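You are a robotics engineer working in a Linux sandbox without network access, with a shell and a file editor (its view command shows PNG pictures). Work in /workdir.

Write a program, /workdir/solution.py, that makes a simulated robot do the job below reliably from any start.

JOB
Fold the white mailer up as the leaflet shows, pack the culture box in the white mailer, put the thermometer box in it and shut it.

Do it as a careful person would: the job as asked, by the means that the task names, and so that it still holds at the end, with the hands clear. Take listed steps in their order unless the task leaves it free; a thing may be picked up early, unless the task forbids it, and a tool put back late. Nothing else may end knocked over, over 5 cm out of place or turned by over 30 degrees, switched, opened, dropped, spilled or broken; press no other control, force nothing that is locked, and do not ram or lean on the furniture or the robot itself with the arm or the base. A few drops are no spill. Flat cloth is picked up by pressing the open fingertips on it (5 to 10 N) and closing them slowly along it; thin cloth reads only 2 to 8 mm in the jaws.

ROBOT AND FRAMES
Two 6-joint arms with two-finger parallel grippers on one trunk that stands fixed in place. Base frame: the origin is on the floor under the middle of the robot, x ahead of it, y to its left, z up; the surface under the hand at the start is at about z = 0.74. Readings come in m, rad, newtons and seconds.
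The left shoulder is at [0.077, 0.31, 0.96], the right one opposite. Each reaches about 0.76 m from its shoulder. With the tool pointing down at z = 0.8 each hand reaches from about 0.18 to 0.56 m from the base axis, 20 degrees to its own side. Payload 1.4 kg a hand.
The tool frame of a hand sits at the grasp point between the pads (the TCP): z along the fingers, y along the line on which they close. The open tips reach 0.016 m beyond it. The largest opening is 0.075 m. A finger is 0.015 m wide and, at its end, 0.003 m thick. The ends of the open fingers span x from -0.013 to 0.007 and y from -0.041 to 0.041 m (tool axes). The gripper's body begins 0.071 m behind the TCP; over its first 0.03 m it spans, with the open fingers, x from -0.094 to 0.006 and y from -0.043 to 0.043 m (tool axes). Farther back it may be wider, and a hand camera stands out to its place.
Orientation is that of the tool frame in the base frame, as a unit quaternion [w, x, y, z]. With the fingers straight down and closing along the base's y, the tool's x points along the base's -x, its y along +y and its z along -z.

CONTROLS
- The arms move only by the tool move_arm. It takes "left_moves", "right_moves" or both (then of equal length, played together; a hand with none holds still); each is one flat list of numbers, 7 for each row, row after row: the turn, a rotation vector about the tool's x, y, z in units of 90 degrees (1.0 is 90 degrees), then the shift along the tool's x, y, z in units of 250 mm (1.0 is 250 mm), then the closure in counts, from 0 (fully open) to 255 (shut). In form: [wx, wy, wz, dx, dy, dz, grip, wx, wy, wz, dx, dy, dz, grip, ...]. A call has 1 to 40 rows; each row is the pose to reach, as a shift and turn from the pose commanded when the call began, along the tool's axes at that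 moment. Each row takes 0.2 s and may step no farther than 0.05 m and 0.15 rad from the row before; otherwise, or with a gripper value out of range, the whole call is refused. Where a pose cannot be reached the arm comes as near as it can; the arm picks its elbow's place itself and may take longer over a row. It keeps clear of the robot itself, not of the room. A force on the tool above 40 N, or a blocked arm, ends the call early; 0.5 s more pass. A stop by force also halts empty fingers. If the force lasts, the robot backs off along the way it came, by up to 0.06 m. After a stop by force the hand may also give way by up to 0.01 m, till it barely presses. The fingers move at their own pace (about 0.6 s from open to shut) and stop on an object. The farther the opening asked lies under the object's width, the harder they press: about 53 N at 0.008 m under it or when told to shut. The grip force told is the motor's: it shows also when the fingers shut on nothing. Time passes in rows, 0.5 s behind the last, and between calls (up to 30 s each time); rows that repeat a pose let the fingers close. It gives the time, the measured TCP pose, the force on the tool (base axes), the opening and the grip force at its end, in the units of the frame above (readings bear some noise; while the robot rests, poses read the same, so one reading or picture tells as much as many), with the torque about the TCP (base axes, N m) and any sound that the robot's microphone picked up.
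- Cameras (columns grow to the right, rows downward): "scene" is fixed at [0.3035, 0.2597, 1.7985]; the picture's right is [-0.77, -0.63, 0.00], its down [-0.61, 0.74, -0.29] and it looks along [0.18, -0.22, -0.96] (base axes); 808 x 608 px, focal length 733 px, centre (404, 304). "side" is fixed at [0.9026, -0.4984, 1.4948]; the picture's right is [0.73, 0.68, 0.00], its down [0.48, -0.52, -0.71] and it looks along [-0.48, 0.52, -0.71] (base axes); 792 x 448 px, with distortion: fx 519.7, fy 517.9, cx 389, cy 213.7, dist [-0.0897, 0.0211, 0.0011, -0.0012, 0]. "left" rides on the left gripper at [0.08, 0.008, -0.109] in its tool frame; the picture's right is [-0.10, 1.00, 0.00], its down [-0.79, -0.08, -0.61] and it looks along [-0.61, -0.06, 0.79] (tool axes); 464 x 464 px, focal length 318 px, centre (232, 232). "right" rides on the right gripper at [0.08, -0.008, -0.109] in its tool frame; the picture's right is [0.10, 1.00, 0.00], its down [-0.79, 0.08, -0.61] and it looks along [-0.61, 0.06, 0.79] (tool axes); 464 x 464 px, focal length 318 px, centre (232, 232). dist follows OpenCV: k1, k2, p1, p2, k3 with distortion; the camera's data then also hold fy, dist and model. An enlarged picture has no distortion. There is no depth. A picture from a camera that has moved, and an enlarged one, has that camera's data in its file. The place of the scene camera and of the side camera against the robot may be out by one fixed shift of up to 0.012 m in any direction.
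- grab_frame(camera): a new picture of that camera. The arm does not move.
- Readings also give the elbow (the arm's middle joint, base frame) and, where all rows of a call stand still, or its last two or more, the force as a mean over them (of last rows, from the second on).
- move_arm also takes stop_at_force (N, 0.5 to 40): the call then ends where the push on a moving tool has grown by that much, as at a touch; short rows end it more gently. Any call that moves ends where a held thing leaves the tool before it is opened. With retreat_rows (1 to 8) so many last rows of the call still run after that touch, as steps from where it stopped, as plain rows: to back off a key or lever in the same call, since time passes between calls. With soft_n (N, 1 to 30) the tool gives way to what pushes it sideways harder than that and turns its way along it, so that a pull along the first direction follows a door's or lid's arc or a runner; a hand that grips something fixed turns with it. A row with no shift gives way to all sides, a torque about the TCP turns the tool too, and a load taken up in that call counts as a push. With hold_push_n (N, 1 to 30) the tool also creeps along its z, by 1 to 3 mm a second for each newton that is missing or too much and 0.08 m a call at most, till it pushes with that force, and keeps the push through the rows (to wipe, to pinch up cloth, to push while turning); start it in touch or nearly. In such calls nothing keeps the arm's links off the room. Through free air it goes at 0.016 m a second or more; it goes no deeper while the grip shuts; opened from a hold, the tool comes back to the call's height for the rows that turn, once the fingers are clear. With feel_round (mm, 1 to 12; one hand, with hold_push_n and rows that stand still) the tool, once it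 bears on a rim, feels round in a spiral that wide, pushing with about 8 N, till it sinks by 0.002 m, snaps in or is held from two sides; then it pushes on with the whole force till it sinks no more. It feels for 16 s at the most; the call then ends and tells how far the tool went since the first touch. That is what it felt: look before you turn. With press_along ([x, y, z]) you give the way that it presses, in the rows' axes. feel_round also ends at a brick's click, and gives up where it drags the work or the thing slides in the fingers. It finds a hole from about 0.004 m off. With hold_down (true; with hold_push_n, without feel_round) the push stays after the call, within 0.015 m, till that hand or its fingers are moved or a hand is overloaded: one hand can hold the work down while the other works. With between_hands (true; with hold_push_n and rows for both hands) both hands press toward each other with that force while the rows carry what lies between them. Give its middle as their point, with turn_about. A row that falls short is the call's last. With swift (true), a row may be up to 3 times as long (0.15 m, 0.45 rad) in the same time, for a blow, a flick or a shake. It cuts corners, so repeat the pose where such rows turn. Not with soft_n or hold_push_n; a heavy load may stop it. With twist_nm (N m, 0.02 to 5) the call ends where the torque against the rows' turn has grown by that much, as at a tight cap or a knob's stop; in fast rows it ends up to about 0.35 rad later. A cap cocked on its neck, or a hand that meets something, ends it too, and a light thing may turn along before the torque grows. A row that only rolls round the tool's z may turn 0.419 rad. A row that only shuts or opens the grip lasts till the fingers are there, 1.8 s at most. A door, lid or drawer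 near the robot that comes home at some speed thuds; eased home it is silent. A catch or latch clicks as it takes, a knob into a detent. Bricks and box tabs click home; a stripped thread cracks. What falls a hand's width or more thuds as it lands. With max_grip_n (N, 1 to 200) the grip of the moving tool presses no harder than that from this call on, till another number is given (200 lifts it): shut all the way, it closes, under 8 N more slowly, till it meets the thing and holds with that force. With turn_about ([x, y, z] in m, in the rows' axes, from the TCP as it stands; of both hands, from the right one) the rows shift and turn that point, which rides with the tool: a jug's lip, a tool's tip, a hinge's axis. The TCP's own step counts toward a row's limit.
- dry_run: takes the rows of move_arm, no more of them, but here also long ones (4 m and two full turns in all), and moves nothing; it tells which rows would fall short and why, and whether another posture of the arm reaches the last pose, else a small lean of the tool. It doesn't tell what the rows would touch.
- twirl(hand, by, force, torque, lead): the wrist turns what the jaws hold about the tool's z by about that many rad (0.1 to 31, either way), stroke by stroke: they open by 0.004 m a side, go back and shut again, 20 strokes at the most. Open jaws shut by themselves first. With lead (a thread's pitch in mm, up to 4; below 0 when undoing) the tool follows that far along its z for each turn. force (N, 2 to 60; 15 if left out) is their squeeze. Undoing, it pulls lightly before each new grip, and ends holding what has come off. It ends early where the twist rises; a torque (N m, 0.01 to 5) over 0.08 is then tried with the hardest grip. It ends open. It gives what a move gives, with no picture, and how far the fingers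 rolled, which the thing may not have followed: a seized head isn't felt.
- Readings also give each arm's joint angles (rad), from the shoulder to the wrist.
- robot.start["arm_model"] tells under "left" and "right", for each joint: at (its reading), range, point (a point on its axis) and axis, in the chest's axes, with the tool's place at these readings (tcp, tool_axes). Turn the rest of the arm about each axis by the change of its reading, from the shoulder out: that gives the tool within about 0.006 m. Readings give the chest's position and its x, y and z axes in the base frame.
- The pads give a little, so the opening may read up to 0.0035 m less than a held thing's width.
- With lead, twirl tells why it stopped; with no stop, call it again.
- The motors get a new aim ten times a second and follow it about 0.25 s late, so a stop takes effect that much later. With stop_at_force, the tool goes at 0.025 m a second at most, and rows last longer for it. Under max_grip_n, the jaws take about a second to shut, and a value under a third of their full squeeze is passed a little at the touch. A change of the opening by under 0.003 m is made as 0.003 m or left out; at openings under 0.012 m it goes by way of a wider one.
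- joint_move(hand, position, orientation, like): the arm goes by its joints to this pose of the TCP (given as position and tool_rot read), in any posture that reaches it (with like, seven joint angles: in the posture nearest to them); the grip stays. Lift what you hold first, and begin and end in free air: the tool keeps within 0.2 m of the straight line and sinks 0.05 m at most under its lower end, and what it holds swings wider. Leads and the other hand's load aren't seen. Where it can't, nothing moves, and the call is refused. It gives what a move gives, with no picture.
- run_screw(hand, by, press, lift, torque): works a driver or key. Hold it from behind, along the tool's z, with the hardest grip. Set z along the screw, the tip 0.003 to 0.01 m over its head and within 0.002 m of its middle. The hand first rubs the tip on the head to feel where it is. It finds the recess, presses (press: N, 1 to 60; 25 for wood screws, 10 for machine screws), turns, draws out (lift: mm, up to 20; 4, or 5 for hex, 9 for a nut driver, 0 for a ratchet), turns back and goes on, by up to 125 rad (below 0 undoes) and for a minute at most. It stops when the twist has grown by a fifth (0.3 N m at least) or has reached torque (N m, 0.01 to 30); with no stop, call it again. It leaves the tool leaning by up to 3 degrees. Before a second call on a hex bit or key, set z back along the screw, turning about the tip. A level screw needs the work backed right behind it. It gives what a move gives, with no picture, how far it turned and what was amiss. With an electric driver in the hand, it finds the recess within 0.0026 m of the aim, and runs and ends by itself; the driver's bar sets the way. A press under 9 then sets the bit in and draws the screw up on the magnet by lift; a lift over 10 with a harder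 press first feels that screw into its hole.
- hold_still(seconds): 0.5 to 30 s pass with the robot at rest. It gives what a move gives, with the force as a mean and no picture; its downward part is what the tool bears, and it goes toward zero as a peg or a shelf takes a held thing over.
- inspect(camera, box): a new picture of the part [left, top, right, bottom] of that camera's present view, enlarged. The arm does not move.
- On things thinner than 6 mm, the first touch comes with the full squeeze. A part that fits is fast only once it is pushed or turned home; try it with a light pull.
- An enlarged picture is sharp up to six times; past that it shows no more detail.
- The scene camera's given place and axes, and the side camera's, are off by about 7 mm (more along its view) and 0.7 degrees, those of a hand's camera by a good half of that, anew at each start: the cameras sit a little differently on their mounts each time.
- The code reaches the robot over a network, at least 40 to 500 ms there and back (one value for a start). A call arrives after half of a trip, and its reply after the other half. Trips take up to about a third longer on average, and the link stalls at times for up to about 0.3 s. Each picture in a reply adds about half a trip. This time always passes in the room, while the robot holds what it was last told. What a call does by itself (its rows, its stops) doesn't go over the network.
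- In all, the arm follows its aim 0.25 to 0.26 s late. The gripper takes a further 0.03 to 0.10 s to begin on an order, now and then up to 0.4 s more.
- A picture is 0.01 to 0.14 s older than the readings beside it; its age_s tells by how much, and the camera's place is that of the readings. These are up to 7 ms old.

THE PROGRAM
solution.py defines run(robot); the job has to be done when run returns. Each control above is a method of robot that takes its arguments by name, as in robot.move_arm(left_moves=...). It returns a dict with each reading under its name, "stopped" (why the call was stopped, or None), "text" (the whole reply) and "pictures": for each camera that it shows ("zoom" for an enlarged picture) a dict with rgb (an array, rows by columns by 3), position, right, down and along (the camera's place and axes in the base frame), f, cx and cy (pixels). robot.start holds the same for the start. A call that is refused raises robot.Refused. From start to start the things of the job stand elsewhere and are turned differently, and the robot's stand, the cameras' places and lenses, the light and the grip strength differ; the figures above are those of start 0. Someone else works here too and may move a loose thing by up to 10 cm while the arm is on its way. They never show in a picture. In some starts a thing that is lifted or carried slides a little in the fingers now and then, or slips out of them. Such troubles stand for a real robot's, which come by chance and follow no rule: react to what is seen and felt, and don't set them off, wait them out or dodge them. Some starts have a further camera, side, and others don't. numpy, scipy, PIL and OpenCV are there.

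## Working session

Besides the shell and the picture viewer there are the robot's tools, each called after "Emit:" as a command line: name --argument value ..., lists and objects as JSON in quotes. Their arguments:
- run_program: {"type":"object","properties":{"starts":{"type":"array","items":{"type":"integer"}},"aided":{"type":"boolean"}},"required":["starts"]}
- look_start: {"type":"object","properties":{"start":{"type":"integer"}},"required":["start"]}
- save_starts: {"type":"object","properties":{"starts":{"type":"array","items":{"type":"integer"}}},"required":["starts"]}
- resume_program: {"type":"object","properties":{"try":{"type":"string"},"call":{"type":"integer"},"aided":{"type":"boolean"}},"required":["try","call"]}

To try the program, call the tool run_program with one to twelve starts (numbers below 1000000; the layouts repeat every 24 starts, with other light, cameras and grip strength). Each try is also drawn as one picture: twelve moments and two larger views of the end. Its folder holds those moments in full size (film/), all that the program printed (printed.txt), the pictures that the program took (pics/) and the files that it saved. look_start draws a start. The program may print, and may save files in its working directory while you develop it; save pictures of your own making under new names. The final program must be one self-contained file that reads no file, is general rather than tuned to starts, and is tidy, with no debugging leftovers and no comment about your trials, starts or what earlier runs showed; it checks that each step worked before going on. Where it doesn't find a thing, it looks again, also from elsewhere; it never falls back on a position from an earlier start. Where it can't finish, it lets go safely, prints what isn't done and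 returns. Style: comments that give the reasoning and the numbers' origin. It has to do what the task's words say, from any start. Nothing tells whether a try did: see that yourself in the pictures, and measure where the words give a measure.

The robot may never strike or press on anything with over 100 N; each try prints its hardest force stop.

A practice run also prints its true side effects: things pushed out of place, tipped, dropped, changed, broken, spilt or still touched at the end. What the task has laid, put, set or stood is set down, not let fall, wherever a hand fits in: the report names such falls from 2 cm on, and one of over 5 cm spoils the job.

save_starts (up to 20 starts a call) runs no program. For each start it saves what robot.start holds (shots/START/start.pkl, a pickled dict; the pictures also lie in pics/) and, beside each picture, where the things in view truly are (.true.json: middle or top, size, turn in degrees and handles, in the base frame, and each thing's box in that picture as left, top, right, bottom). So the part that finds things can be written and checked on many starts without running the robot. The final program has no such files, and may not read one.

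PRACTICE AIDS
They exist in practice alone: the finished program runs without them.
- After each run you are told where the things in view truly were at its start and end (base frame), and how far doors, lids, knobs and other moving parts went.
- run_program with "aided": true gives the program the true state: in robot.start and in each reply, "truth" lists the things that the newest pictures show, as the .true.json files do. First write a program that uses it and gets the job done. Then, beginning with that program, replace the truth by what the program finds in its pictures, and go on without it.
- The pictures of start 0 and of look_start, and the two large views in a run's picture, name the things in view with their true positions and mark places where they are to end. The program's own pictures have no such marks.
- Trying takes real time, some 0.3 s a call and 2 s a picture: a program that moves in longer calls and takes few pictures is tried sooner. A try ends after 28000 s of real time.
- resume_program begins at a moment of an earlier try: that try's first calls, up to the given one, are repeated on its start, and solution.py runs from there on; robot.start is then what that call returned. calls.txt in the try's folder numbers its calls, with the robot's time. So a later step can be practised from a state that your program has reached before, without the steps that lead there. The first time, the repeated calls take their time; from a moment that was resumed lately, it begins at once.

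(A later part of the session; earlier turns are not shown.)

```bash
cd /workdir/src && cat d_rig.py
```

```text
from c_things import *


# ------------------------------------------------- where the hands truly are
def gravity_torques(hand, q):
    """Rough torques of the arm's own weight; they only serve to scale its sag."""
    t, pts, axes = forward(hand, q)
    masses = np.array([0, 1.4, 1.0, 0.45, 0.4, 0.6])
    centres = np.array([pts[0], (pts[1] + pts[2]) / 2, (pts[2] + pts[3]) / 2, (pts[3] + pts[4]) / 2, pts[5],
                        apply(t, [-0.044, 0, -0.09])])
    moments = np.cumsum((masses[:, None] * centres)[::-1], 0)[::-1] - np.cumsum(masses[::-1])[::-1, None] * pts
    return -9.81 * (moments[:, 1] * axes[:, 0] - moments[:, 0] * axes[:, 1])


def beam_gap(t):
    """The robot refuses commands that put the open hand this near the beam under its shoulders (from dry_run)."""
    x, y, z = apply(t, HAND_BODY).T
    return (x[(z < 0.88) & (np.abs(y) < 0.44)] - 0.161).min(initial=1.0)


class Arm:
    """The readings come from the motors. What lies between them and the true tool pose is
    fitted at each start: the joints' zero errors, sag and play, and the place of the arm's foot."""

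    # zero errors (rad), sag (rad / N m), play (rad), foot (rad, m): typical values and their spread
    MEAN = np.r_[np.zeros(6), [0, 7e-4, 5e-4, 9e-3, 0.012, 0], [-0.0023, -0.0012, -5e-4, -9e-4, -0.0025, -0.0013],
                 [0, -0.015, 0, 0, 0, 0]]
    SIGMA = np.r_[[0.02, 0.015, 0.02, 0.05, 0.04, 0.03], [1e-6, 5e-4, 1e-3, 5e-3, 8e-3, 1e-6], np.full(6, 8e-4),
                  [0.006, 0.01, 0.015, 0.025, 0.025, 0.005]]
    # How far a command has to lead each joint before friction lets it move (rad, and rad more for
    # each N m of its load), and how far it hangs under its command; all as read in free air.
    FRICTION = np.array([0.007, 0.01, 0.008, 0.02, 0.016, 0.0125])
    LOAD_FRICTION = np.array([0, 0.002, 0.002, 0.007, 0, 0])
    DROOP = np.array([0, 0.003, 0.002, 0.0015, 0, 0])
    # The joints' stiffness (N m / rad), from the forces read while pressing on the table.
    STIFFNESS = np.array([70, 75, 70, 12, 10, 8])

    def __init__(self, hand):
        self.hand = hand
        self.errors = self.MEAN.copy()
        self.mount = None
        self.friction, self.droop = self.FRICTION.copy(), self.DROOP.copy()
        self.q = None
        self.heading = np.zeros(6)
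        self.command = None
        self.goal = None
        self.lags = []
        self.opening = OPEN
        self.grip_limit = 200
        self.sent = None
        self.carrying = self.jolted = False

    def foot(self, errors):
        shoulder = pose(None, LINES[self.hand][0][0])
        return shoulder @ twist(errors[18:]) @ inv(shoulder)

    def true_pose(self, q=None, heading=None, errors=None):
        q, heading = (self.q, self.heading) if q is None else (q, heading)
        e = self.errors if errors is None else errors
        bent = q + e[:6] + e[6:12] * gravity_torques(self.hand, q) + e[12:18] * heading
        return self.foot(e) @ forward(self.hand, bent)[0]

    def motor_angles(self, t):
        """Motor angles that put the tool truly at t (play aside), and their margin to the limits."""
        e = self.errors
        q, margin = inverse(self.hand, inv(self.foot(e)) @ t)
        q = q - e[:6] - e[6:12] * gravity_torques(self.hand, q)
        return q, min(margin, (q - Q_MIN).min(), (Q_MAX - q).min())

    def nearest_angles(self, aim):
        """The same for an aim. One that lies at the edge of the reach is tilted about its fingertip, by up
        to 15 degrees: about the line between the fingertips, or any way if they are shut."""
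        best = self.motor_angles(aim.t)
        for angle in np.radians(np.arange(1, 16)):
            if best[1] > 0.03:
                break
            axes = [way * aim.t[:3, k] for k in ((1, 0) if aim.gap < 0.001 and not self.carrying else (1,)) for way in (1, -1)]
            best = max([best] + [self.motor_angles(about(aim.tip(), axis, angle) @ aim.t) for axis in axes], key=lambda b: b[1])
        return best

    def trunk_gap(self, t, q=None):
        """How far the open hand stays ahead of the trunk, which ends at x = 0.135, and of what the
        robot allows at these motor angles."""
        read = forward(self.hand, self.motor_angles(t)[0] if q is None else q)[0]
        return min(apply(inv(self.foot(self.errors)) @ t, HAND_BODY)[:, 0].min() - 0.135, beam_gap(read))

    def ease(self, t):
        """The margin to the joints' limits or, if that is less, to the trunk; 0.01 m counts as 0.1 rad."""
        q, margin = self.motor_angles(t)
        return min(margin, 10 * self.trunk_gap(t, q) - 0.05)

    def load_friction(self, q):
        return self.LOAD_FRICTION * np.abs(gravity_torques(self.hand, q))

    def tip(self):
        """Where the fingertip that the hand works with truly is."""
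        return apply(self.true_pose(), [0, self.goal.y, TIP_Z])

    def miss(self):
        return self.goal.tip() - self.tip()

    def shortfall(self):
        """The further force that would bring the fingertip from where it is to where it should be."""
        t, pts, axes = forward(self.hand, self.q)
        levers = np.cross(axes, apply(t, [0, self.goal.y, TIP_Z]) - pts)
        return np.linalg.solve(levers.T @ (levers / self.STIFFNESS[:, None]), self.miss())

    def calibrate(self, told_mount, fingers, views):
        """Fit the errors to camera poses that were measured on the blank."""
        def weight(information, floor):
            spread = np.linalg.inv(information + np.eye(6)) + np.diag(floor ** 2)
            return np.linalg.cholesky(np.linalg.inv(spread)).T

        # What the model leaves unexplained is about 2 mrad and 0.5 mm.
        weights = [weight(v[3], np.array([0.002] * 3 + [0.0005] * 3)) for v in views]
        finger_weight = weight(fingers[1], np.array([0.002] * 3 + [0.0005] * 3))

        def misses(x):
            errors, mount = self.MEAN + x[:24] * self.SIGMA, told_mount @ twist(x[24:] * MOUNT_SIGMA)
            out = [x, finger_weight @ (x[24:] * MOUNT_SIGMA - fingers[0])]
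            for (q, heading, seen, _), w in zip(views, weights):
                d = inv(seen) @ self.true_pose(q, heading, errors) @ mount
                out.append(w @ np.r_[rotvec(d[:3, :3]), d[:3, 3]])
            return np.concatenate(out)

        fit = least_squares(misses, np.zeros(30), loss="soft_l1", f_scale=2.5, max_nfev=25)
        self.errors = self.MEAN + fit.x[:24] * self.SIGMA
        self.mount = told_mount @ twist(fit.x[24:] * MOUNT_SIGMA)
        return np.sqrt(np.mean(fit.fun[36:] ** 2))


class Trouble(Exception):
    """A step went wrong; the text says how."""


def need(condition, otherwise):
    if not condition:
        raise Trouble(otherwise)


class Aim:
    """What a hand is to do at one moment: its true pose, its opening, and the force (base
    axes) with which it pushes at a fingertip, which lies at this y of the tool."""

    def __init__(self, t, gap, push=0, y=0.0):
        self.t, self.gap, self.push, self.y = t, gap, np.zeros(3) + push, y

    def tip(self):
        return apply(self.t, [0, self.y, TIP_Z])

    def towards(self, other, s):
        """Part of the way to another aim; the fingertip goes straight."""
        y = self.y + s * (other.y - self.y)
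        r = blend(self.t, other.t, s)[:3, :3]
        tip = self.tip() + s * (other.tip() - self.tip())
        return Aim(pose(r, tip - r @ [0, y, TIP_Z]), self.gap + s * (other.gap - self.gap),
                   self.push + s * (other.push - self.push), y)

    def shifted(self, by):
        return Aim(pose(None, by) @ self.t, self.gap, y=self.y)

    def pushing(self, force):
        aim = copy.copy(self)
        aim.push = np.zeros(3) + force
        return aim


def through(start, aims, step=0.012):
    """One aim for each row of 0.2 s: at most step (m), and 6 rad or 600 N for each metre of it."""
    path = []
    for b in aims:
        a = path[-1] if path else start
        d, turned = apart(a.t, b.t)
        n = int(max(d, turned / 6, np.linalg.norm(b.push - a.push) / 600, abs(b.gap - a.gap) / 2) / step) + 1
        path += [a.towards(b, (i + 1) / n) for i in range(n)]
    return path


class Rig:
    """Both arms, driven along true poses with their errors and friction allowed for."""

    def __init__(self, robot):
        self.robot = robot
        self.arms = {hand: Arm(hand) for hand in HANDS}
        self.reply = None
        self.clicks = 0
        self.note(robot.start)
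        for hand, arm in self.arms.items():
            arm.mount = inv(self.read_pose(hand)) @ Picture(robot.start["pictures"][hand]).told

    def read_pose(self, hand):
        w, x, y, z = self.reply[hand + "_tool_rot"]
        return pose(Rotation.from_quat([x, y, z, w]).as_matrix(), self.reply[hand + "_position"])

    def note(self, reply):
        self.reply = reply
        self.clicks += sum(line.count("click") for line in reply["text"].splitlines() if line.startswith("heard"))
        for hand, arm in self.arms.items():
            arm.q = np.array(reply[hand + "_joint angles"])[[0, 1, 3, 4, 5, 6]]
            arm.opening = reply[hand + "_gripper_width"]
        return reply

    def take_over(self, hand):
        """Rows count from the last command, which no reading tells: give one that is known."""
        arm = self.arms[hand]
        t = forward(hand, arm.q)[0]
        x, y, z, w = Rotation.from_matrix(t[:3, :3]).as_quat()
        try:
            self.note(self.robot.joint_move(hand=hand, position=t[:3, 3].tolist(), orientation=[w, x, y, z],
                                            like=np.insert(arm.q, 2, 0).tolist()))
            arm.jolted = False
        except self.robot.Refused:
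            # Close to the trunk this is refused; the reading has to do till the hand is in the open.
            arm.jolted = True
        arm.command = t
        self.resume(hand)

    def resume(self, hand):
        """Go on from where a hand truly is."""
        arm = self.arms[hand]
        arm.goal = Aim(arm.true_pose(), arm.goal.gap if arm.goal else OPEN)

    def commands(self, arm, path):
        """Joint commands for a path. The joints are springs with friction: each is led by its
        friction the way it moves, and by the twist that gives the wanted force."""
        mark, out = arm.nearest_angles(arm.goal)[0], []
        for aim in path:
            q, margin = arm.nearest_angles(aim)
            need(margin > -0.03, "the %s hand cannot reach %s" % (arm.hand, np.round(aim.tip(), 3)))
            # A joint turns round only once the path has gone back by more than the readings' grain.
            moved = np.abs(q - mark) > np.where((q - mark) * arm.heading > 0, 0, 0.002)
            arm.heading = np.where(moved, np.sign(q - mark), arm.heading)
            mark = np.where(moved, q, mark)
            lead = arm.heading * (arm.friction + arm.load_friction(q) - arm.errors[12:18]) - arm.droop
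            t, pts, axes = forward(arm.hand, q)
            lead += np.cross(axes, apply(t, [0, aim.y, TIP_Z]) - pts) @ aim.push / arm.STIFFNESS
            # A hard push puts the command well behind the hand, at times too near the trunk.
            t = forward(arm.hand, q + lead)[0]
            q = inverse(arm.hand, pose(None, -beam_gap(t) * EX) @ t)[0] if beam_gap(t) < 0 else q + lead
            out.append(np.r_[np.clip(q, Q_MIN + 0.002, Q_MAX - 0.002), aim.gap])
        arm.goal = path[-1]
        return out

    def follow(self, rest=1, **paths):
        """Move the named hands along their paths, together; rest more rows let them settle."""
        wanted = [self.commands(self.arms[hand], path) for hand, path in paths.items()]
        steps = [np.array([qs[min(k, len(qs) - 1)] for qs in wanted]) for k in range(max(map(len, wanted)) + rest)]
        hands = list(paths)
        for _ in range(len(steps) // 10 + 8):
            hands, steps = self.play(hands, steps)
            if not steps:
                return
        raise Trouble("the move keeps being stopped")

    def play(self, hands, steps):
        """One call of move_arm for the first of these joint commands; returns the hands and commands still to do."""
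        arms = [self.arms[hand] for hand in hands]
        last = np.array([np.r_[inverse(arm.hand, arm.command)[0], q[6]] for arm, q in zip(arms, steps[0])])
        rows = []
        for step in steps:
            # Rows are put in where a step would pass the robot's limits of 0.05 m and 0.15 rad.
            gaps = [apart(forward(hand, a)[0], forward(hand, b)[0]) for hand, a, b in zip(hands, last, step)]
            n = max(max(int(d / 0.046), int(a / 0.14)) for d, a in gaps) + 1
            rows += [last + (step - last) * (i + 1) / n for i in range(n)]
            last = step
        moves = {}
        for k, arm in enumerate(arms):
            numbers = []
            for row in rows[:40]:
                d = inv(arm.command) @ forward(arm.hand, row[k])[0]
                closure = round(255 * np.clip(1 - row[k, 6] / OPEN, 0, 1))
                numbers += [*(rotvec(d[:3, :3]) / (np.pi / 2)), *(d[:3, 3] / 0.25), closure]
            moves[arm.hand + "_moves"] = [float(v) for v in numbers]
        reply = self.note(self.robot.move_arm(**moves, max_grip_n=min(arm.grip_limit for arm in arms)))
        for arm, sent in zip(arms, rows[:40][-1]):
            arm.command, arm.sent = forward(arm.hand, sent)[0], sent
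        trouble = reply["stopped"] or next((key for key in reply if "out of reach" in key), None)
        if not trouble:
            return hands, rows[40:]
        if "now the measured one" not in trouble:
            for hand in hands:
                self.take_over(hand)
            raise Trouble(trouble)
        # A stop leaves both hands with commands that are known only roughly.
        for hand, arm in self.arms.items():
            arm.command, arm.jolted = self.read_pose(hand), True
        row = re.search(r"row (\d+)", trouble)
        if "held thing" in trouble and row and not any(arm.carrying for arm in arms):
            # A flap that slides off a pad counts as a lost load, which it is not. The stop has
            # also eased the hand that holds the work down, so that one joins in from here on.
            holders = [hand for hand, arm in self.arms.items() if hand not in hands and arm.goal.push.any()]
            k = int(row.group(1)) - 1
            return hands + holders, [np.vstack([row, *(self.arms[hand].sent for hand in holders)]) for row in rows[k:k + 1] + rows[k:]]
        for hand in HANDS:
            self.resume(hand)
        raise Trouble(trouble)

    def go(self, hand, *aims, step=0.012, rest=1):
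        self.follow(rest, **{hand: through(self.arms[hand].goal, aims, step)})

    def arrive(self, hand, *aims, step=0.012, within=0.0025):
        """Go through free air, and once or twice more if the fingertip ends too far off."""
        self.go(hand, *aims, step=step, rest=2)
        for _ in range(2):
            if np.linalg.norm(self.arms[hand].miss()) > within:
                self.resume(hand)
                self.go(hand, aims[-1], rest=2)

    def swing(self, hand, target, start=None, step=0.035):
        """A path to an aim that is straight in the joints, for long ways through free air."""
        arm = self.arms[hand]
        start = start or arm.goal
        a, b = arm.nearest_angles(start)[0], arm.nearest_angles(target)[0]
        n = max(int(np.abs(b - a).max() / (3 * step)), int(apart(start.t, target.t)[0] / step)) + 1
        return [Aim(arm.true_pose(a + (b - a) * (i + 1) / n, 0), target.gap) for i in range(n - 1)] + [target]

    def learn_friction(self, hand):
        """After a move through free air, each joint trails its command by its friction and droop."""
        arm = self.arms[hand]
        arm.lags.append((arm.heading, inverse(hand, arm.command)[0] - arm.q - arm.heading * arm.load_friction(arm.q)))
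        headings, lags = (np.array(v) for v in zip(*arm.lags))
        for i in range(6):
            rows = np.r_[np.c_[headings[:, i], -np.ones(len(lags))], np.eye(2)]
            arm.friction[i], arm.droop[i] = np.linalg.pinv(rows) @ np.r_[lags[:, i], arm.FRICTION[i], arm.DROOP[i]]

    def hand_picture(self, hand):
        arm = self.arms[hand]
        pic = Picture(self.robot.grab_frame(camera=hand)["pictures"][hand])
        pic.pose = arm.true_pose() @ arm.mount
        pic.hide([apply(arm.true_pose(), p) for p in hand_parts(arm.opening)[:9]] + self.body(OTHER[hand]), 6)
        return pic

    def body(self, hand):
        """Convex pieces that cover a hand and its arm."""
        arm = self.arms[hand]
        t = arm.true_pose()
        _, pts, axes = forward(hand, arm.q)
        # The fifth joint's motor stands out ahead of the wrist.
        pts[5] += 0.07 * SIDE[hand] * axes[4]
        pts = apply(arm.foot(arm.errors), pts)
        ball = 0.05 * np.concatenate([np.eye(3), -np.eye(3), box_corners(*[(-0.577, 0.577)] * 3)])
        links = [np.concatenate([pts[i] + ball, pts[j] + ball]) for i, j in ((1, 2), (2, 3), (3, 5), (4, 5))]
        return [apply(t, p) for p in hand_parts(arm.opening)] + links
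```

```bash
cd /workdir/src && cat f_moves.py h_lid.py
```

```text
from e_survey import *


# ------------------------------------------------------ moves at the mailer
# Places are given in mm in the mailer's frame and for its right half (x > 0), which
# the right hand serves; with side = -1 they are mirrored for the left hand.
HAND_AT = {1: "right", -1: "left"}
SIDE_OF = {"right": 1, "left": -1}
PRESS = (0, 0, -20)
# How far a crease may be off its expected angle (rad): unbroken or latched, and once worked on.
FIRM, LOOSE = 0.01, 0.1


def attitude(side, lean, bearing, roll):
    """Tool axes in the mailer's frame, from degrees. The hand leans towards its own side
    (bearing 0) or the front (90); its camera faces the front (roll 0) or the middle (90)."""
    lean, bearing, roll = np.radians([lean, bearing, roll])
    axis = [np.sin(bearing), side * np.cos(bearing), 0]
    return turn(axis, lean) @ turn(EZ, -side * roll) @ frame(-EZ, -EY)


def tipping(angle):
    """The floor's front raised about the back wall's crease."""
    return about(FRONT_Y * EY, -EX, angle)


def levelled(base):
    """Where the floor comes to lie when it is pressed down."""
    base = base @ tipping(-np.arcsin(base[2, 1]))
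    return pose(turn(EZ, np.arctan2(base[1, 0], base[0, 0])), [*base[:2, 3], TABLE])


def of(panel, side):
    """The name of a panel on one side."""
    return panel if panel in PANELS else (panel, side)


class Mover(Survey):
    """Keeps track of the mailer's place and creases, and moves the hands in its frame."""

    def __init__(self, robot):
        super().__init__(robot)
        self.angles = dict.fromkeys(CREASES, 0.0)
        self.give = dict.fromkeys(CREASES, FIRM)

    def degrees(self, crease, side=1):
        return np.degrees(self.angles[of(crease, side)])

    def expect(self, crease, side, degrees, give=LOOSE):
        self.angles[of(crease, side)], self.give[of(crease, side)] = np.radians(degrees), give

    def pictures(self):
        """The mailer as the scene camera and both hands see it."""
        corners = np.concatenate(panel_corners(self.base, self.angles))
        return [self.scene_picture(corners, 25)] + [self.hand_picture(hand) for hand in HANDS]

    def look(self, *searches, guesses=(), tips=()):
        """Measure the mailer anew, with both hands clear of it. Each search is (crease, least,
        most degrees) for a crease that has been worked on, and each guess gives the degrees of
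        several creases that might have come to rest so; the rest is followed up from where it was.
        tips are degrees by which a lid that lies on the table might have tipped the floor up."""
        for hand, arm in self.arms.items():
            if arm.jolted:
                self.take_over(hand)
        for crease in [search[0] for search in searches] + [crease for guess in guesses for crease in guess]:
            self.give[crease] = LOOSE
        # A wall that is up but not yet latched sags whenever it is jogged.
        sags = [(wall, self.degrees(wall) - 27, min(96, self.degrees(wall) + 12)) for wall in ("back", "front")
                if self.give[wall] == LOOSE and self.degrees(wall) > 40 and wall not in [s[0] for s in searches]]

        def fitted():
            pics = self.pictures()
            starts = [self.angles] + [{**self.angles, **{c: np.radians(v) for c, v in g.items()}} for g in guesses]
            starts = [(self.base, start) for start in starts] + [
                (self.base @ tipping(a), {**self.angles, "back": a}) for a in np.radians(tips)]
            best = max((fit_shape(pics, *start, self.give, (20, 12, 6, 3, 3)) for start in starts), key=lambda fit: fit.score)
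            for search in sags + list(searches):
                best = best.searched(self.give, *search)
            return best

        shape = fitted()
        if shape.share() < 0.65:
            self.base = find_mailer(self.scene_picture(), self.base, self.angles, 45)
            shape = max(shape, fitted(), key=lambda fit: fit.share())
        self.base = levelled(shape.base)
        need(shape.share() > 0.45, "the mailer does not look as it should")
        self.angles.update({crease: a for crease, a in shape.angles.items() if self.give[crease] == LOOSE})
        return shape

    def at(self, side, point, posture, gap=0, finger=0, push=(0, 0, 0)):
        """An aim with a fingertip at point. finger 0 is the middle between the tips, 1 the
        finger that is nearer the mailer's middle at roll 0, and -1 the other."""
        mirror = np.array([side, 1, 1])
        r = attitude(side, *posture) if np.ndim(posture) == 1 else posture
        y = side * finger * 0.522 * gap / 1000
        tip = mirror * np.asarray(point, float) / 1000
        return Aim(self.base @ pose(r, tip - r @ [0, y, TIP_Z]), gap / 1000, self.base[:3, :3] @ (mirror * push), y)

    def tip_at(self, hand):
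        """Where the fingertip that a hand works with is, in the mailer's frame (m)."""
        return apply(inv(self.base), self.arms[hand].tip())

    def arc(self, side, panel, creases, keys, finger=0):
        """Aims that keep a fingertip behind a panel while creases fold.

        Each key is (angle, place, posture, opening, push), with place and push as they would be
        in the flat blank; a push of one number is square to the panel.
        """
        keys = np.array([np.hstack([*key[1:4], key[4] * (1 if np.ndim(key[4]) else EZ), key[0]]) for key in keys], float)
        mirror, aims = np.array([side, 1, 1]), []
        for a, b in zip(keys, keys[1:]):
            n = int(np.abs(b - a)[10:].sum() / 8) + 1
            for k in (a + (b - a) * i / n for i in range(bool(aims), n + 1)):
                angles = {**self.angles, **{of(crease, side): np.radians(v) for crease, v in zip(creases, k[10:])}}
                t = panel_poses(np.eye(4), angles)[of(panel, side)]
                aims.append(self.at(side, 1000 * mirror * apply(t, mirror * k[:3] / 1000), k[3:6], k[6], finger,
                                    mirror * (t[:3, :3] @ (mirror * k[7:10]))))
                aims[-1].angles, aims[-1].axes = angles, self.base[:3, :3] @ t[:3, :3]
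        return aims

    def sweep(self, side, aims, most=6, backer=None):
        """Push along an arc. The arm gives 5 mm for each newton, so after every few aims the
        push is corrected, by most newtons at most, for what the fingertip lags behind; while
        it lags by over 5 mm, the arc waits for it. A backer is a hand that holds the work and
        has to push back as hard."""
        hand, extra = HAND_AT[side], np.zeros(3)
        arm = self.arms[hand]
        holding = self.arms[backer].goal if backer else None
        for k in list(range(0, len(aims), 2)) + [len(aims) - 1]:
            part = aims[k:k + 2]
            axes = part[-1].axes
            for _ in range(3):
                paths = {hand: through(arm.goal, [aim.pushing(aim.push + aim.axes @ extra) for aim in part])}
                if backer:
                    paths[backer] = [holding.pushing(holding.push - aim.push * [0.8, 0.8, 0]) for aim in paths[hand]]
                self.follow(**paths)
                self.trace(hand, axes)
                spent = np.linalg.norm(extra) > 0.95 * most
                extra += 0.6 * axes.T @ arm.shortfall()
                extra *= min(1, most / (np.linalg.norm(extra) + 1e-9))
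                lag = axes[:, 2] @ arm.miss()
                if lag < 0.005 or spent:
                    break
                part = part[-1:]
            need(lag < 0.028, "the %s hand is held up" % hand)

    def ready(self, side):
        """Where a hand waits: beside the mailer, clear of all its flaps."""
        return self.at(side, (240, -45, 170), (45, 10, -10), 75)

    def travel(self, side, *aims):
        """Through free air by way of these aims."""
        hand, path = HAND_AT[side], []
        for aim in aims:
            path += self.swing(hand, aim, path[-1] if path else None)
        self.follow(0, **{hand: path})

    def backed(self, aim, by):
        """An aim drawn back along its fingers."""
        return aim.shifted(-by / 1000 * aim.t[:3, 2])

    def hold(self, side, point, posture, height=80):
        """Press a flat panel to the table."""
        hand, aim = HAND_AT[side], self.at(side, point, posture)
        self.travel(side, self.aside(side, self.backed(aim, height)), self.backed(aim, height))
        self.go(hand, self.backed(aim, 12), step=0.02, rest=0)
        self.go(hand, aim, aim.pushing(PRESS), step=0.007)
        # A call is stopped at 40 N; short of that, the harder the better.
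        self.go(hand, aim.pushing(PRESS - np.clip(32 - self.reply[hand + "_force"][2], -8, 15) * EZ))

    def leave(self, side, height=80):
        """Draw a hand back along its fingers and take it aside."""
        hand = HAND_AT[side]
        aim = self.arms[hand].goal.pushing(0)
        self.go(hand, aim, self.backed(aim, height), step=0.02, rest=0)
        self.travel(side, self.aside(side, self.arms[hand].goal), self.ready(side))

    def aside(self, side, aim):
        """An aim moved up and out of the mailer, where the hand can turn without meeting the lid."""
        x, y, z = 1000 * apply(inv(self.base), aim.tip())
        aim = aim.shifted(self.base[:3, :3] @ [side * max(0, 150 - side * x), 0, max(0, 110 - z)] / 1000)
        while self.margin(side, aim) < min(0.08, self.margin(side, self.ready(side)) - 0.01):
            aim = aim.towards(self.ready(side), 0.15)
        return aim

    def margin(self, side, aim):
        return self.arms[HAND_AT[side]].motor_angles(aim.t)[1]

    def crack(self, side, point, outward, span, lean, roll, to=40):
        """Break a crease of the flat blank with one hand.

        Nothing fits under flat board. So one fingertip presses at point, just inside the
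        crease, and the other closes on the flap's edge. The hand then rolls about the first
        tip, and the second pad lifts the edge by friction.
        """
        hand = HAND_AT[side]
        arm = self.arms[hand]
        outward = np.array([side * outward[0], outward[1], 0])
        upright = attitude(side, lean, 90 * abs(outward[0]), roll)
        finger = -side * np.sign(upright[:, 1] @ outward)

        def pinch(degrees, gap, squeeze=0, push=(0, 0, -22)):
            rolled = turn(np.cross(outward, EZ), np.radians(degrees)) @ upright
            aim = self.at(side, (*point, 3), rolled, gap, finger, push)
            aim.gap -= squeeze / 1000
            return aim

        # Rolled by -3.5 degrees, the outer tip is down on the table, 3 mm under the inner one.
        start = pinch(-3.5, 75).pushing(0)
        self.travel(side, start.shifted(0.07 * EZ))
        self.arrive(hand, start.shifted(0.01 * EZ), step=0.02)
        self.go(hand, start, pinch(-3.5, 75, push=(0, 0, -8)), step=0.005)
        # The edge takes about 2.5 N to lift and the inner tip slips at 11 N (friction is 0.5).
        arm.grip_limit = 9
        gap = span / 1.044 - 1.5
        self.go(hand, pinch(-3.5, gap, push=(0, 0, -8)), rest=3)
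        self.go(hand, pinch(-3.5, gap), pinch(-3.5, gap, 12), rest=2)
        gap = 1000 * arm.opening
        # The edge comes 3 mm nearer to the inner tip as it rises, and that tip slips into the crease.
        self.go(hand, pinch(-3.5, gap, 12), pinch(3, gap, 12), step=0.002, rest=0)
        self.go(hand, pinch(to, gap - 3, 17), step=0.008)
        self.rep(hand, "rolled")
        arm.grip_limit = 200
        self.go(hand, pinch(to, 75), pinch(to, 75).pushing(0), pinch(to / 2, 75).shifted(0.04 * EZ),
                start.shifted(0.08 * EZ), step=0.016, rest=0)
        self.travel(side, self.ready(side))
from g_fold import *


class Closer(Folder):
    """Steps 6 and 7 of the leaflet."""

    def fold_tuck(self):
        """The left hand clamps lid and back wall at their crease; the right one bends the tuck."""
        posture = (73, 0, -90)
        around = self.at(-1, (77, 56, 101), posture, 44)
        self.travel(-1, self.backed(around, 90))
        self.arrive("left", around, step=0.016)
        self.go("left", self.at(-1, (77, 61.5, 101), posture), rest=3)
        need(0.0005 < self.arms["left"].opening < 0.012 or self.fake, "the left hand has missed the lid")
        self.base = self.base @ pose(None, (self.tip_at("left")[1] - FRONT_Y) * EY)
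        self.expect("lid", 1, 0)
        rest = self.degrees("tuck")
        place, posture = (-12, 291, -4), (42, 0, -90)
        keys = [(rest - 22, place, (55, 6, -90), 0, 0), (rest, place, (55, 6, -90), 0, 1)] + onward(
            [(18, place, (54, 14, -90), 0, 5), (30, place, (52, 14, -90), 12, 5), (55, place, (46, 0, -90), 48, 5),
             (90, (-12, 288, -2), posture, 58, 5), (122, (-12, 284, -1), posture, 50, 5)], rest)
        aims = self.arc(1, "tuck", ["tuck"], keys, 1)
        self.travel(1, aims[0].shifted(self.base[:3, :3] @ (0.14, 0, 0.01)))
        self.go("right", aims[0], step=0.02, rest=0)
        self.sweep(1, aims, 4, "left")
        keys = [keys[-1], keys[-2][:4] + (1.5,), (55, (-12, 288, -8), (46, 0, -90), 50, 0)]
        self.follow(0, right=through(self.arms["right"].goal, self.arc(1, "tuck", ["tuck"], keys, 1), 0.016),
                    left=[self.arms["left"].goal.pushing(0)])
        self.expect("tuck", 1, 66)
        self.leave(1, 20)
        self.go("left", around, rest=1)
        self.leave(-1, 90)

    def fold_wing(self, side):
        """One finger pushes a wing in; then the hand pinches it flat against the lid."""
        hand, posture = HAND_AT[side], (70, 0, -90)
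        self.hold_front(-side)
        rest = self.degrees("wing", side)
        keys = [(rest - 22, (130, 164, -3), posture, 75, 0), (rest, (129, 164, -3), posture, 75, 1.5)] + onward(
            [(60, (127, 164, -2), posture, 75, 3.5), (100, (126, 164, -1), posture, 60, 4),
             (125, (123, 164, 0), posture, 34, 2), (150, (120, 164, 0), posture, 21, 0)], rest)
        aims = self.arc(side, "wing", ["wing"], keys, 1)
        self.travel(side, self.backed(aims[0], 50))
        self.go(hand, aims[0])
        self.sweep(side, aims, 2)
        self.go(hand, self.at(side, (66, 58, 104), posture), rest=3)
        keys = [(172, (120, 164, 0), posture, 9, 0), (125, (123, 164, 0), posture, 40, 0),
                (95, (126, 164, -2), posture, 56, 0), (70, (126, 164, -12), posture, 62, 0)]
        self.go(hand, *self.arc(side, "wing", ["wing"], keys, 1), step=0.016, rest=0)
        self.expect("wing", side, 90)
        self.leave(side, 40)
        self.leave_front(-side)

    def over_corner(self, lid, along, tuck=None, down=0, bend=0, push=0, lift=0, tilt=0, gap=75):
        """The right hand's rear fingertip on the lid, along mm from its hinge, and the front one
        on the tuck, down mm from its crease; without tuck, the fingers are open. push and bend
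        are the two tips' forces, square to the board."""
        angles = {**self.angles, "lid": np.radians(lid), **({"tuck": np.radians(tuck)} if tuck else {})}
        poses = panel_poses(np.eye(4), angles)
        rear = 1000 * apply(poses["lid"], np.array([-5, 124.5 + along, -lift]) / 1000)
        span = turn(EX, np.radians(tilt)) @ (-1.044 * gap * EY)
        if tuck:
            span = 1000 * apply(poses["tuck"], np.array([-5, 244.1 + down, 0]) / 1000) - rear
        posture = turn(EX, np.arctan2(-span[2], -span[1])) @ attitude(1, 27, 0, -90)
        force = push * poses["lid"][:3, 2] + bend * poses["tuck"][:3, 2]
        aim = self.at(1, rear, posture, np.linalg.norm(span) / 1.044, -1, force)
        aim.angles, aim.axes = angles, self.base[:3, :3] @ poses["lid"][:3, :3]
        return aim

    def shut_lid(self):
        """The tuck clears the front wall only when bent past square, so the right hand pinches
        it round the lid's edge till it is inside. The left hand holds the mailer down."""
        brace = self.at(-1, (101, -3, 67), (29, 0, 35))
        self.travel(-1, self.backed(brace, 50))
        self.arrive("left", self.backed(brace, 8))
        self.go("left", brace, brace.pushing(self.base[:3, :3] @ (3.5, 0, -24)), step=0.008)
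        # Pushed by the lid, the back wall comes forward as far as its ears let it.
        self.expect("back", 1, 91)
        lid, tuck = min(self.degrees("lid"), 40), self.degrees("tuck")
        start = self.over_corner(lid, 96, lift=10, tilt=min(0, 20 - lid) * 0.7)
        self.travel(1, self.backed(start, 70))
        self.go("right", start)
        self.sweep(1, [self.over_corner(a, 96, push=min(2.2, 0.12 * (a - lid)), tilt=min(0, 20 - a) * 0.7)
                       for a in np.linspace(lid, 40, int((40 - lid) / 8) + 1)], 1.5)
        self.arms["right"].grip_limit = 14
        self.sweep(1, [self.over_corner(*key) for key in [
            (40, 94, tuck - 12, 38, 0, 1.5), (40, 92, tuck, 38, 0.5, 1), (40, 90, max(tuck, 82), 38, 2, 0.2),
            (41, 88, max(tuck, 95), 38, 3.2, 0.4), (42, 86, 106, 38, 4.2, 1), (46, 86, 114, 37, 5, 1.8),
            (53, 86, 114, 37, 5, 2.2), (59, 86, 114, 36, 5, 2.4), (64, 86, 113, 35, 5, 2.4), (69, 87, 110, 33, 4.8, 2.4),
            (73, 88, 107, 31, 4.4, 2.6)]], 3)
        self.peek("tuck in")
        self.arms["right"].grip_limit = 200
        self.expect("tuck", 1, 96)
        # The front finger has to rise as it opens, to pass over the front wall.
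        self.sweep(1, [self.over_corner(74, 89, push=3, tilt=28, gap=41)] + [
            self.over_corner(a, along, push=push) for a, along, push in [(75, 92, 3), (80, 97, 3.5), (85, 100, 4), (90, 102, 5)]], 4)
        self.go("right", self.over_corner(90, 102, push=10))
        self.rep("right", "pressed")
        self.go("right", self.over_corner(90, 102), self.over_corner(90, 102, lift=25), step=0.006)
        self.expect("lid", 1, 90)
        self.expect("tuck", 1, 90)
        self.leave(1, 40)
        self.leave(-1, 40)
```

```bash
cd /workdir/src && cat g_fold.py l_job.py
```

```text
from f_moves import *


def onward(keys, rest):
    """The keys of an arc that still lie ahead of a crease at rest (degrees)."""
    return [key for key in keys if key[0] > rest + 4]


# A side flap's three creases (outer wall, wall top, inner wall) in the states that it comes to rest in.
SIDE_CREASES = ("outer", "top", "inner")
CRACKED, SPRUNG, STANDING, LATCHED = (0, 0, 13), (50, 42, 66), (88, 70, 108), (90, 80, 99)


class Folder(Mover):
    """Steps 2 to 5 of the leaflet. A crease springs back to a good half of the angle that it
    was folded to, so whatever is to stand upright is folded over to about 160 degrees."""

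    def on_front(self, side, gap=0):
        """Fingers astride the front wall: low, or higher up once the wrist would meet the folded tuck."""
        x, z, lean = (58, 46, 43) if self.degrees("tuck") > 30 else (48, 22, 33)
        return self.at(side, (x, -61.5 - gap / 15, z), (lean, 0, -90), gap)

    def hold_front(self, side, push=PRESS):
        hand = HAND_AT[side]
        self.travel(side, self.backed(self.on_front(side, 36), 75))
        self.arrive(hand, self.on_front(side, 36), step=0.016)
        self.go(hand, self.on_front(side), rest=2)
        need(0.0005 < self.arms[hand].opening < 0.012 or self.fake, "the %s hand has missed the front wall" % hand)
        # The light mailer has gone along to where the fingers met.
        self.base = self.base @ pose(None, (self.tip_at(hand)[1] + FRONT_Y) * EY)
        self.go(hand, self.on_front(side).pushing(push))
        self.rep(hand, "holding")
        self.expect("front", side, 90, self.give["front"])

    def leave_front(self, side):
        self.go(HAND_AT[side], self.arms[HAND_AT[side]].goal.pushing(0), self.on_front(side, 24))
        self.leave(side, 75)

    def raise_front(self):
        if self.degrees("front") < 10:
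            self.crack(1, (70, -51), (0, -1), 73.7, 18, -90, 42)
            self.expect("front", 1, 20)
            self.look(("front", 0, 45))
            need(self.degrees("front") >= 10, "the front wall's crease has not broken")
        self.hold(-1, (35, 30, 3), (35, -5, 0))
        rest = self.degrees("front")
        low, high = (26, 40, -90), (24, 35, -90)
        keys = [(rest, (55, -135, -17), low, 75, 0), (rest + 2, (55, -115, -11), low, 75, (0, 2, 0.5))] + onward(
            [(35, (55, -107, -14), low, 75, (0, 2, 2)), (55, (55, -106, -7), low, 75, (0, 1, 3.5)),
             (75, (55, -112, -1), low, 75, 4.5), (100, (55, -113, -2), high, 75, 5), (130, (55, -113, -2), high, 75, 5),
             (145, (55, -113, -1), high, 75, 9), (162, (55, -114, -1), high, 75, 20)], rest)
        aims = self.arc(1, "front", ["front"], keys, 1)
        self.travel(1, aims[0].shifted(0.05 * EZ))
        self.go("right", aims[0])
        self.sweep(1, aims)
        keys = [keys[-1], (140, (55, -113, -1), high, 75, 3), (90, (55, -113, -4), high, 75, 0),
                (75, (55, -150, -8), high, 75, 0)]
        self.go("right", *self.arc(1, "front", ["front"], keys, 1), step=0.02, rest=0)
        self.expect("front", 1, 86)
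        self.leave(1, 20)
        self.leave(-1)

    def on_wing(self, back, wing, gap, push=0, out=0, swivel=None):
        """The right hand astride the right wing, its lower fingertip under the wing's root or out mm farther out."""
        angles = {**self.angles, "back": np.radians(back), ("wing", 1): np.radians(wing)}
        poses = panel_poses(np.eye(4), angles)
        lid, flap = poses["lid"][:3, :3], poses["wing", 1]
        # To stay within the wrist's range, the hand swivels on the wing as the lid rises.
        swivel = swivel or 20 - back / 2
        aim = self.at(1, 1000 * apply(flap, [0.102, 0.19, 0]) + out * lid[:, 0], flap[:3, :3] @ attitude(1, 90, swivel, swivel),
                      gap, -1, push * lid[:, 2])
        aim.angles, aim.axes = angles, self.base[:3, :3] @ lid
        return aim

    def lift_lid(self):
        """The back wall has no free edge, so its crease is broken by lifting the lid, and that by a wing."""
        if self.degrees("wing") < 11:
            self.crack(1, (79, 197), (1, 0), 67.5, 39, 0, 40)
            self.expect("wing", 1, 20)
            self.look((("wing", 1), 0, 45))
            need(self.degrees("wing") >= 11, "the wing's crease has not broken")
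        self.hold(-1, (40, -18, 3), (20, 0, -90))
        # With the wing under 35 degrees, the hand's body would lie on the table.
        rest, wing = max(0, self.degrees("back")), max(35, self.degrees("wing"))
        entry = self.on_wing(rest, 35, 50 + wing - 35, out=60).shifted(-0.002 * EZ)
        self.travel(1, entry.shifted(0.06 * EZ))
        self.arrive("right", entry)
        # Between fingers 8 mm apart the wing can swivel, but it cannot fold up and slip away.
        self.go("right", self.on_wing(rest, wing, 36), self.on_wing(rest + 2, wing, 8), step=0.006)
        self.expect("back", 1, 38)
        # The crease gives at about 20 degrees and 3 N; beyond 80 degrees the lid would meet the left hand.
        self.sweep(1, [self.on_wing(a, np.interp(a - rest, (0, 35), (wing, 20)), 8, np.interp(a, (0, 15, 25, 40), (0.3, 3, 3, 2)))
                       for a in np.linspace(rest + 2, 78, int((78 - rest) / 7) + 1)], 3)
        self.go("right", self.on_wing(66, 20, 8), self.on_wing(52, 20, 8), self.on_wing(36, 20, 24), step=0.02, rest=0)
        self.leave(1, 70)
        self.leave(-1)

    def raise_back(self):
        """On the floor, the hand that holds the mailer would be in the lid's way; it presses on a side flap."""
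        self.hold(-1, (196, -10, 3), (25, 20, 60), 50)
        keys = [(min(36, self.degrees("back") - 4), (84, 183, -14), (76, 13, 18), 0, 0),
                (55, (78, 174, -9), (78, 3, 35), 0, 1.6), (70, (74, 164, -6), (72, -7, 55), 0, 2),
                (82, (72, 158, -5), (69, -10, 58), 0, 2.2), (110, (68, 146, -5), (52, -28, 60), 0, 2.8),
                (135, (66, 121, -3), (36, -30, 60), 0, 4.5), (145, (66, 120, -3), (32, -30, 60), 0, 16),
                (160, (66, 120, -2), (28, -30, 60), 0, 24)]
        aims = self.arc(1, "back", ["back"], keys)
        self.travel(1, self.backed(aims[0], 90))
        self.go("right", aims[0])
        self.sweep(1, aims, 5)
        # Held for a while, a crease sets a few degrees more.
        self.go("right", self.arms["right"].goal, rest=15)
        keys = [keys[-1], keys[-3][:4] + (2,), keys[-4][:4] + (1,), (95, (76, 150, -6), (62, -15, 60), 0, 0),
                (86, (110, 150, -10), (60, -3, 50), 0, 0), (82, (180, 150, -14), (50, 15, 30), 0, 0)]
        self.go("right", *self.arc(1, "back", ["back"], keys), step=0.02, rest=0)
        self.expect("back", 1, 82)
        self.leave(1, 30)
        self.leave(-1)

    def fold_ear(self, side, ear):
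        way = 1 if ear == "back ear" else -1
        postures = {-1: [(25, 45, -80), (38, 22, -84), (45, 14, -86), (46, 8, -86), (45, 2, -88), (41, -5, -94)],
                    1: [(58, 0, -4), (60, -2, -8), (60, 8, -10), (60, 29, -7), (43, 62, -32), (51, 65, -30)]}[way]
        keys = [(a, (x, 84 * way, -6), posture, 0, push) for a, x, posture, push in zip(
            (min(self.degrees(ear, side), 0) - 12, 10, 50, 90, 130, 166 + 3 * way), (152, 146, 145, 145, 145, 145), postures,
            (0, 0.8, 1.3, 1.6, 1.7, 2))]
        aims = self.arc(side, ear, [ear], keys)
        self.travel(side, self.backed(aims[0], 35).shifted(0.025 * EZ))
        self.go(HAND_AT[side], aims[0])
        self.sweep(side, aims, 2)
        back = [keys[-1], keys[-2][:4] + (0.7,), keys[-3][:4] + (0,), (60,) + keys[2][1:4] + (0,)]
        self.go(HAND_AT[side], *self.arc(side, ear, [ear], back), step=0.02, rest=0)
        self.expect(ear, side, 85)
        self.leave(side, 50)

    def loose_ears(self, side):
        return [ear for ear in ("front ear", "back ear") if self.degrees(ear, side) < 66]

    def fold_ears(self, side):
        self.hold_front(-side)
        for ear in self.loose_ears(side):
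            self.fold_ear(side, ear)
        self.leave_front(-side)

    def right_back(self):
        """Stand the back wall up again, and straighten the wing by which it was lifted. Leaning out, the wall
        lifts its ears under the wall top's crease; bent, the wing stands in the rising side flap's way."""
        rest, wing = self.degrees("back"), self.degrees("wing")
        upright = 88.5 - self.degrees("lid") / 2
        aims = [self.on_wing(*key, swivel=-38) for key in [
            (rest, wing, 0), (upright, 5, 0, 0.5), (upright, -13, 0), (upright, -3, 0)]]
        start, end = (Aim(aim.t, 0.05) for aim in (aims[0], aims[-1]))
        self.travel(1, self.backed(start, 75))
        self.go("right", start, step=0.016, rest=0)
        self.go("right", *aims[:3], rest=5)
        self.go("right", aims[3], rest=2)
        self.go("right", end)
        self.expect("back", 1, 88)
        self.expect("wing", 1, 0)
        self.leave(1, 70)

    def expect_side(self, side, state, give=LOOSE):
        for crease, degrees in zip(SIDE_CREASES, state):
            self.expect(crease, side, degrees, give)

    def latched(self, side):
        return self.give["outer", side] == FIRM and self.degrees("outer", side) > 45

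    def look_at_side(self, side):
        states = [] if self.latched(side) else [CRACKED, SPRUNG, STANDING]
        self.look(guesses=[{(crease, side): v for crease, v in zip(SIDE_CREASES, state)} for state in states])

    def fold_side(self, side):
        """Lift a side flap and fold it over the ears, till its two walls lie between the fingers."""
        hand = HAND_AT[side]
        flat_still = self.degrees("outer", side) < 25
        if flat_still and self.degrees("inner", side) < 6:
            self.crack(side, (167, -5), (1, 0), 68, 24, 0, 33)
            self.expect("inner", side, CRACKED[2])
            self.look((("inner", side), 0, 40))
            need(self.degrees("inner", side) >= 6, "the side flap's crease has not broken")
        self.hold_front(-side)
        if not self.latched(1):
            self.right_back()
        self.clicks = 0
        low, near, far = (54, 16, 0), (185, -18, -1), (215, -18, -1)
        over = ((88, 92, 38), far, (28, 62, 0), 56, 2.2)
        if flat_still:
            entry = self.at(side, (255, -15, 7), low)
            self.travel(side, entry.shifted(0.06 * EZ))
            self.go(hand, entry, self.at(side, (226, -15, 6), low), step=0.008)
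            # The first crease to yield takes all the bend; pushed near the inner crease, that is the top one.
            keys = [((0, 0, 14), (219, -16, -6), low, 0, 0.3), ((15, 10, 30), far, (52, 19, 0), 0, 1),
                    ((50, 8, 26), (205, -18, -1), (47, 23, 0), 0, 1.2), ((86, 8, 25), near, (42, 28, 0), 0, 2),
                    ((90, 16, 27), near, (40, 30, 0), 20, (1, 0, 6)), ((90, 45, 27), near, (36, 37, 0), 48, (1.5, 0, 7.5)),
                    ((90, 70, 27), near, (32, 45, 0), 48, (2, 0, 9)), ((90, 92, 27), near, (29, 52, 0), 48, (3, 0, 10)),
                    ((89, 92, 31), (195, -18, -1), (29, 54, 0), 50, 4), over]
        else:
            # It has been folded before: the lower finger stands it up, and the upper one comes down on it.
            keys = [((angle, 0, 0), (152, -18, depth), posture, gap, push) for angle, depth, posture, gap, push in [
                (40, -14, (62, 15, 0), 70, 0), (55, -4, (60, 16, 0), 66, 0.5), (90, -1, (55, 20, 0), 40, 2.5)]]
            aims = self.arc(side, "outer", SIDE_CREASES, keys, -1)
            self.travel(side, self.backed(aims[0], 50))
            self.go(hand, *aims)
            keys = [((90, 50, 55), near, (53, 20, 0), 26, (1.5, 0, 3)), ((90, 75, 50), near, (36, 37, 0), 40, (2, 0, 5)), over]
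        self.sweep(side, self.arc(side, "inner", SIDE_CREASES, keys, 1), 2)
        self.expect_side(side, STANDING)
        self.arms[hand].grip_limit = 25
        keys = [over, ((89, 92, 55), far, (27, 74, 0), 39, 1), ((89, 94, 66), (227, -16, -1), (24, 90, 0), 29, 0)]
        self.go(hand, *self.arc(side, "inner", SIDE_CREASES, keys, 1), step=0.008)
        need(self.arms[hand].opening < 0.036, "the side flap has not folded in between the fingers")
        self.latch_side(side)
        self.travel(side, self.aside(side, self.arms[hand].goal), self.ready(side))
        self.leave_front(-side)

    def latch_side(self, side):
        """A hard pinch drags the tabs over the floor to their slots. It has to be low: higher up, the
        pads' friction locks the inner wall. A lighter pinch, slid down, then makes the tabs click in."""
        hand = HAND_AT[side]
        arm = self.arms[hand]
        for z in (12, 9, 7):
            aim = self.at(side, (100, -16, z), (24, 90, 0))
            arm.grip_limit = 200
            self.go(hand, aim.pushing(3 * EZ), rest=4)
            self.rep(hand, "pinched")
            # With the tabs over their slots, the two walls read 8.7 mm between the fingers.
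            over_slots = arm.opening < 0.0105
            if self.clicks < 2:
                arm.grip_limit = 14
                self.go(hand, aim, rest=3)
                self.go(hand, aim.pushing(-17 * EZ), step=0.008)
                self.rep(hand, "slid")
                self.go(hand, aim, rest=0)
            if over_slots or self.clicks >= 2:
                break
        arm.grip_limit = 200
        self.go(hand, Aim(arm.goal.t, 0.03), rest=1)
        self.go(hand, self.at(side, (100, -16, 90), (24, 90, 0), 30), step=0.02, rest=0)
        if over_slots and self.clicks < 2:
            self.press_top(side)
        if self.clicks >= 2:
            self.expect_side(side, LATCHED, FIRM)
            for ear in ("front ear", "back ear"):
                self.expect(ear, side, 90, FIRM)

    def press_top(self, side):
        """Tabs that stand in their slots go home under a push on the wall top's inner edge."""
        hand, aim = HAND_AT[side], self.at(side, (97.5, -8, 67), (12, 50, -90))
        self.travel(side, self.backed(aim, 25))
        self.arrive(hand, self.backed(aim, 6))
        for force in (10, 24):
            if self.clicks < 2:
                self.go(hand, aim, aim.pushing(-force * EZ), step=0.008, rest=2)
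                self.rep(hand, "pressed")
        self.go(hand, aim, self.backed(aim, 30), rest=0)
from k_push import *


# ------------------------------------------------------------------ the job
class Job(Arranger):
    """The steps in their order; each is checked in pictures, and repeated if it has not worked."""

    def __init__(self, robot):
        super().__init__(robot)
        self.shut = False

    def withdraw(self, hand):
        """Stop pushing, set down what the hand carries, open it, and draw it back from the work."""
        arm = self.arms[hand]
        self.resume(hand)
        while arm.carrying and arm.opening > 0.02 and arm.miss()[2] > -0.006 and arm.goal.tip()[2] > TABLE + 0.012:
            self.go(hand, arm.goal.shifted(-0.008 * EZ), rest=2)
        arm.carrying, arm.grip_limit = False, 200
        self.go(hand, Aim(arm.goal.t, min(OPEN, arm.opening + 0.02)))
        if self.degrees("front") < 10:
            self.go(hand, self.backed(arm.goal, 70 * (lowest(arm.goal.t) < TABLE + 0.05)), step=0.02, rest=0)
            self.park(hand)
        elif lowest(arm.goal.t) < TABLE + 0.14:
            self.leave(SIDE_OF[hand], 70)
        else:
            self.travel(SIDE_OF[hand], self.aside(SIDE_OF[hand], arm.goal), self.ready(SIDE_OF[hand]))

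    def let_go(self):
        """After a mishap the hand that works goes first, and the one that holds the work down last."""
        for hand in sorted(HANDS, key=lambda hand: np.linalg.norm(self.arms[hand].goal.push)):
            for _ in range(3):
                try:
                    self.withdraw(hand)
                    break
                except (Trouble, self.robot.Refused):
                    self.take_over(hand)

    def attempt(self, what, action):
        """Whether an action went through without a mishap."""
        try:
            action()
            return True
        except (Trouble, self.robot.Refused) as trouble:
            print("While %s: %s" % (what, trouble))
            self.let_go()
            return False

    def step(self, what, done, work, check, tries=3, enough=None):
        """Work and check till a step is done. If it never is, the job goes on only if that is enough."""
        for _ in range(tries):
            if done():
                return
            self.attempt(what, work)
            need(self.attempt(what, check) or self.attempt(what, check), "the outcome of %s cannot be seen" % what)
        need((enough or done)(), "%s did not come right in %d tries" % (what, tries))

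    def put_aside(self, name, swept=()):
        self.step("moving the %s aside" % name, lambda: self.better_place(name, swept) is None,
                  lambda: self.move_box(name, self.better_place(name, swept)),
                  lambda: (self.find_box(name, self.hand_for(name)), self.park(self.hand_for(name))), enough=lambda: True)

    def lay_out(self):
        self.map_table()
        swept = self.swept()
        for name in SIZES:
            self.put_aside(name, swept)
        self.push_into_place()

    def push_into_place(self):
        self.step("laying the blank out", self.laid_out, self.push_blank, self.find_blank, 16, lambda: self.laid_out(2))
        for side in HAND_AT:
            self.travel(side, self.ready(side))
        self.look()

    def fold(self, what, done, work, check, tries=3, enough=None):
        """A step at the mailer, which is first put back if it has been shoved or moved."""
        def placed_work():
            if self.degrees("front") < 45 and not self.laid_out(2):
                self.park(*HANDS)
                self.push_into_place()
            elif self.degrees("front") > 70 and self.degrees("lid") < 25 and not 5 < self.degrees("back") < 27:
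                self.step("putting the mailer back", lambda: self.laid_out(1.2), self.drag_mailer, self.look, 2, lambda: True)
            work()

        self.step(what, done, placed_work, check, tries, enough)

    def fold_walls(self):
        def ears(ear, wall):
            return [((ear, side), -60, 20) for side in HAND_AT if self.degrees(wall) > 45]

        self.fold("raising the front wall", lambda: self.degrees("front") > 79, self.raise_front,
                  lambda: self.look(("front", 0, 110), *ears("front ear", "front")), 4, lambda: self.degrees("front") > 70)
        self.fold("lifting the lid", lambda: self.degrees("back") > 27, self.lift_lid,
                  lambda: self.look(("back", 0, 60), (("wing", 1), 0, 60), tips=(0, 7, 14, 21)), 4)
        self.fold("raising the back wall", lambda: self.degrees("back") > 79, self.raise_back,
                  lambda: self.look(("back", 0, 110), ("lid", -20, 40), (("wing", 1), 0, 45), *ears("back ear", "back")),
                  4, lambda: self.degrees("back") > 70)
        self.goal = BEST_X

    def fold_in_ears(self):
        for side in HAND_AT:
            self.fold("folding the ears in", lambda: not self.loose_ears(side), lambda: self.fold_ears(side),
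                      lambda: self.look((("front ear", side), -50, 110), (("back ear", side), -50, 110)))

    def fold_sides(self):
        for side in HAND_AT:
            self.fold("folding a side wall", lambda: self.latched(side), lambda: self.fold_side(side),
                      lambda: self.look_at_side(side), 4)

    def pack_box(self, name):
        def work():
            self.put_aside(name)
            self.pack(name)

        self.fold("packing the " + name, lambda: name in self.packed, work, lambda: self.look_for(name), 5)

    def fold_flaps(self):
        self.fold("folding the tuck", lambda: self.degrees("tuck") > 50, self.fold_tuck, lambda: self.look(("tuck", 0, 100)))
        for side in HAND_AT:
            self.fold("folding a wing", lambda: self.degrees("wing", side) > 84, lambda: self.fold_wing(side),
                      lambda: self.look((("wing", side), 0, 120)))

    def look_at_lid(self):
        """A lid that has not caught springs back to about 55 degrees, with the tuck in plain view."""
        shape = self.look(("lid", 30, 92), guesses=[{"lid": 55, "tuck": tuck} for tuck in (55, 66, 97)])
        self.shut = self.degrees("lid") > 84 and shape.share() > 0.75

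    def close(self):
        self.fold("shutting the lid", lambda: self.shut, self.shut_lid, self.look_at_lid, 4)
        self.park(*HANDS)

    def stages(self):
        return [("finding the blank", self.survey), ("laying the work out", self.lay_out),
                ("raising the front and back walls", self.fold_walls), ("folding the ears in", self.fold_in_ears),
                ("folding the side walls", self.fold_sides), ("packing the culture box", lambda: self.pack_box(CULTURE)),
                ("packing the thermometer box", lambda: self.pack_box(THERMOMETER)),
                ("folding the tuck and the wings", self.fold_flaps), ("shutting the lid", self.close)]


def run(robot):
    job = Job(robot)
    stages = job.stages()
    for k, (_, stage) in enumerate(stages):
        try:
            stage()
        except (Trouble, robot.Refused) as trouble:
            job.let_go()
            print("Stopped: %s. Not done: %s." % (trouble, ", ".join(name for name, _ in stages[k:])))
            return
    print("The mailer is folded, packed and shut.")
```

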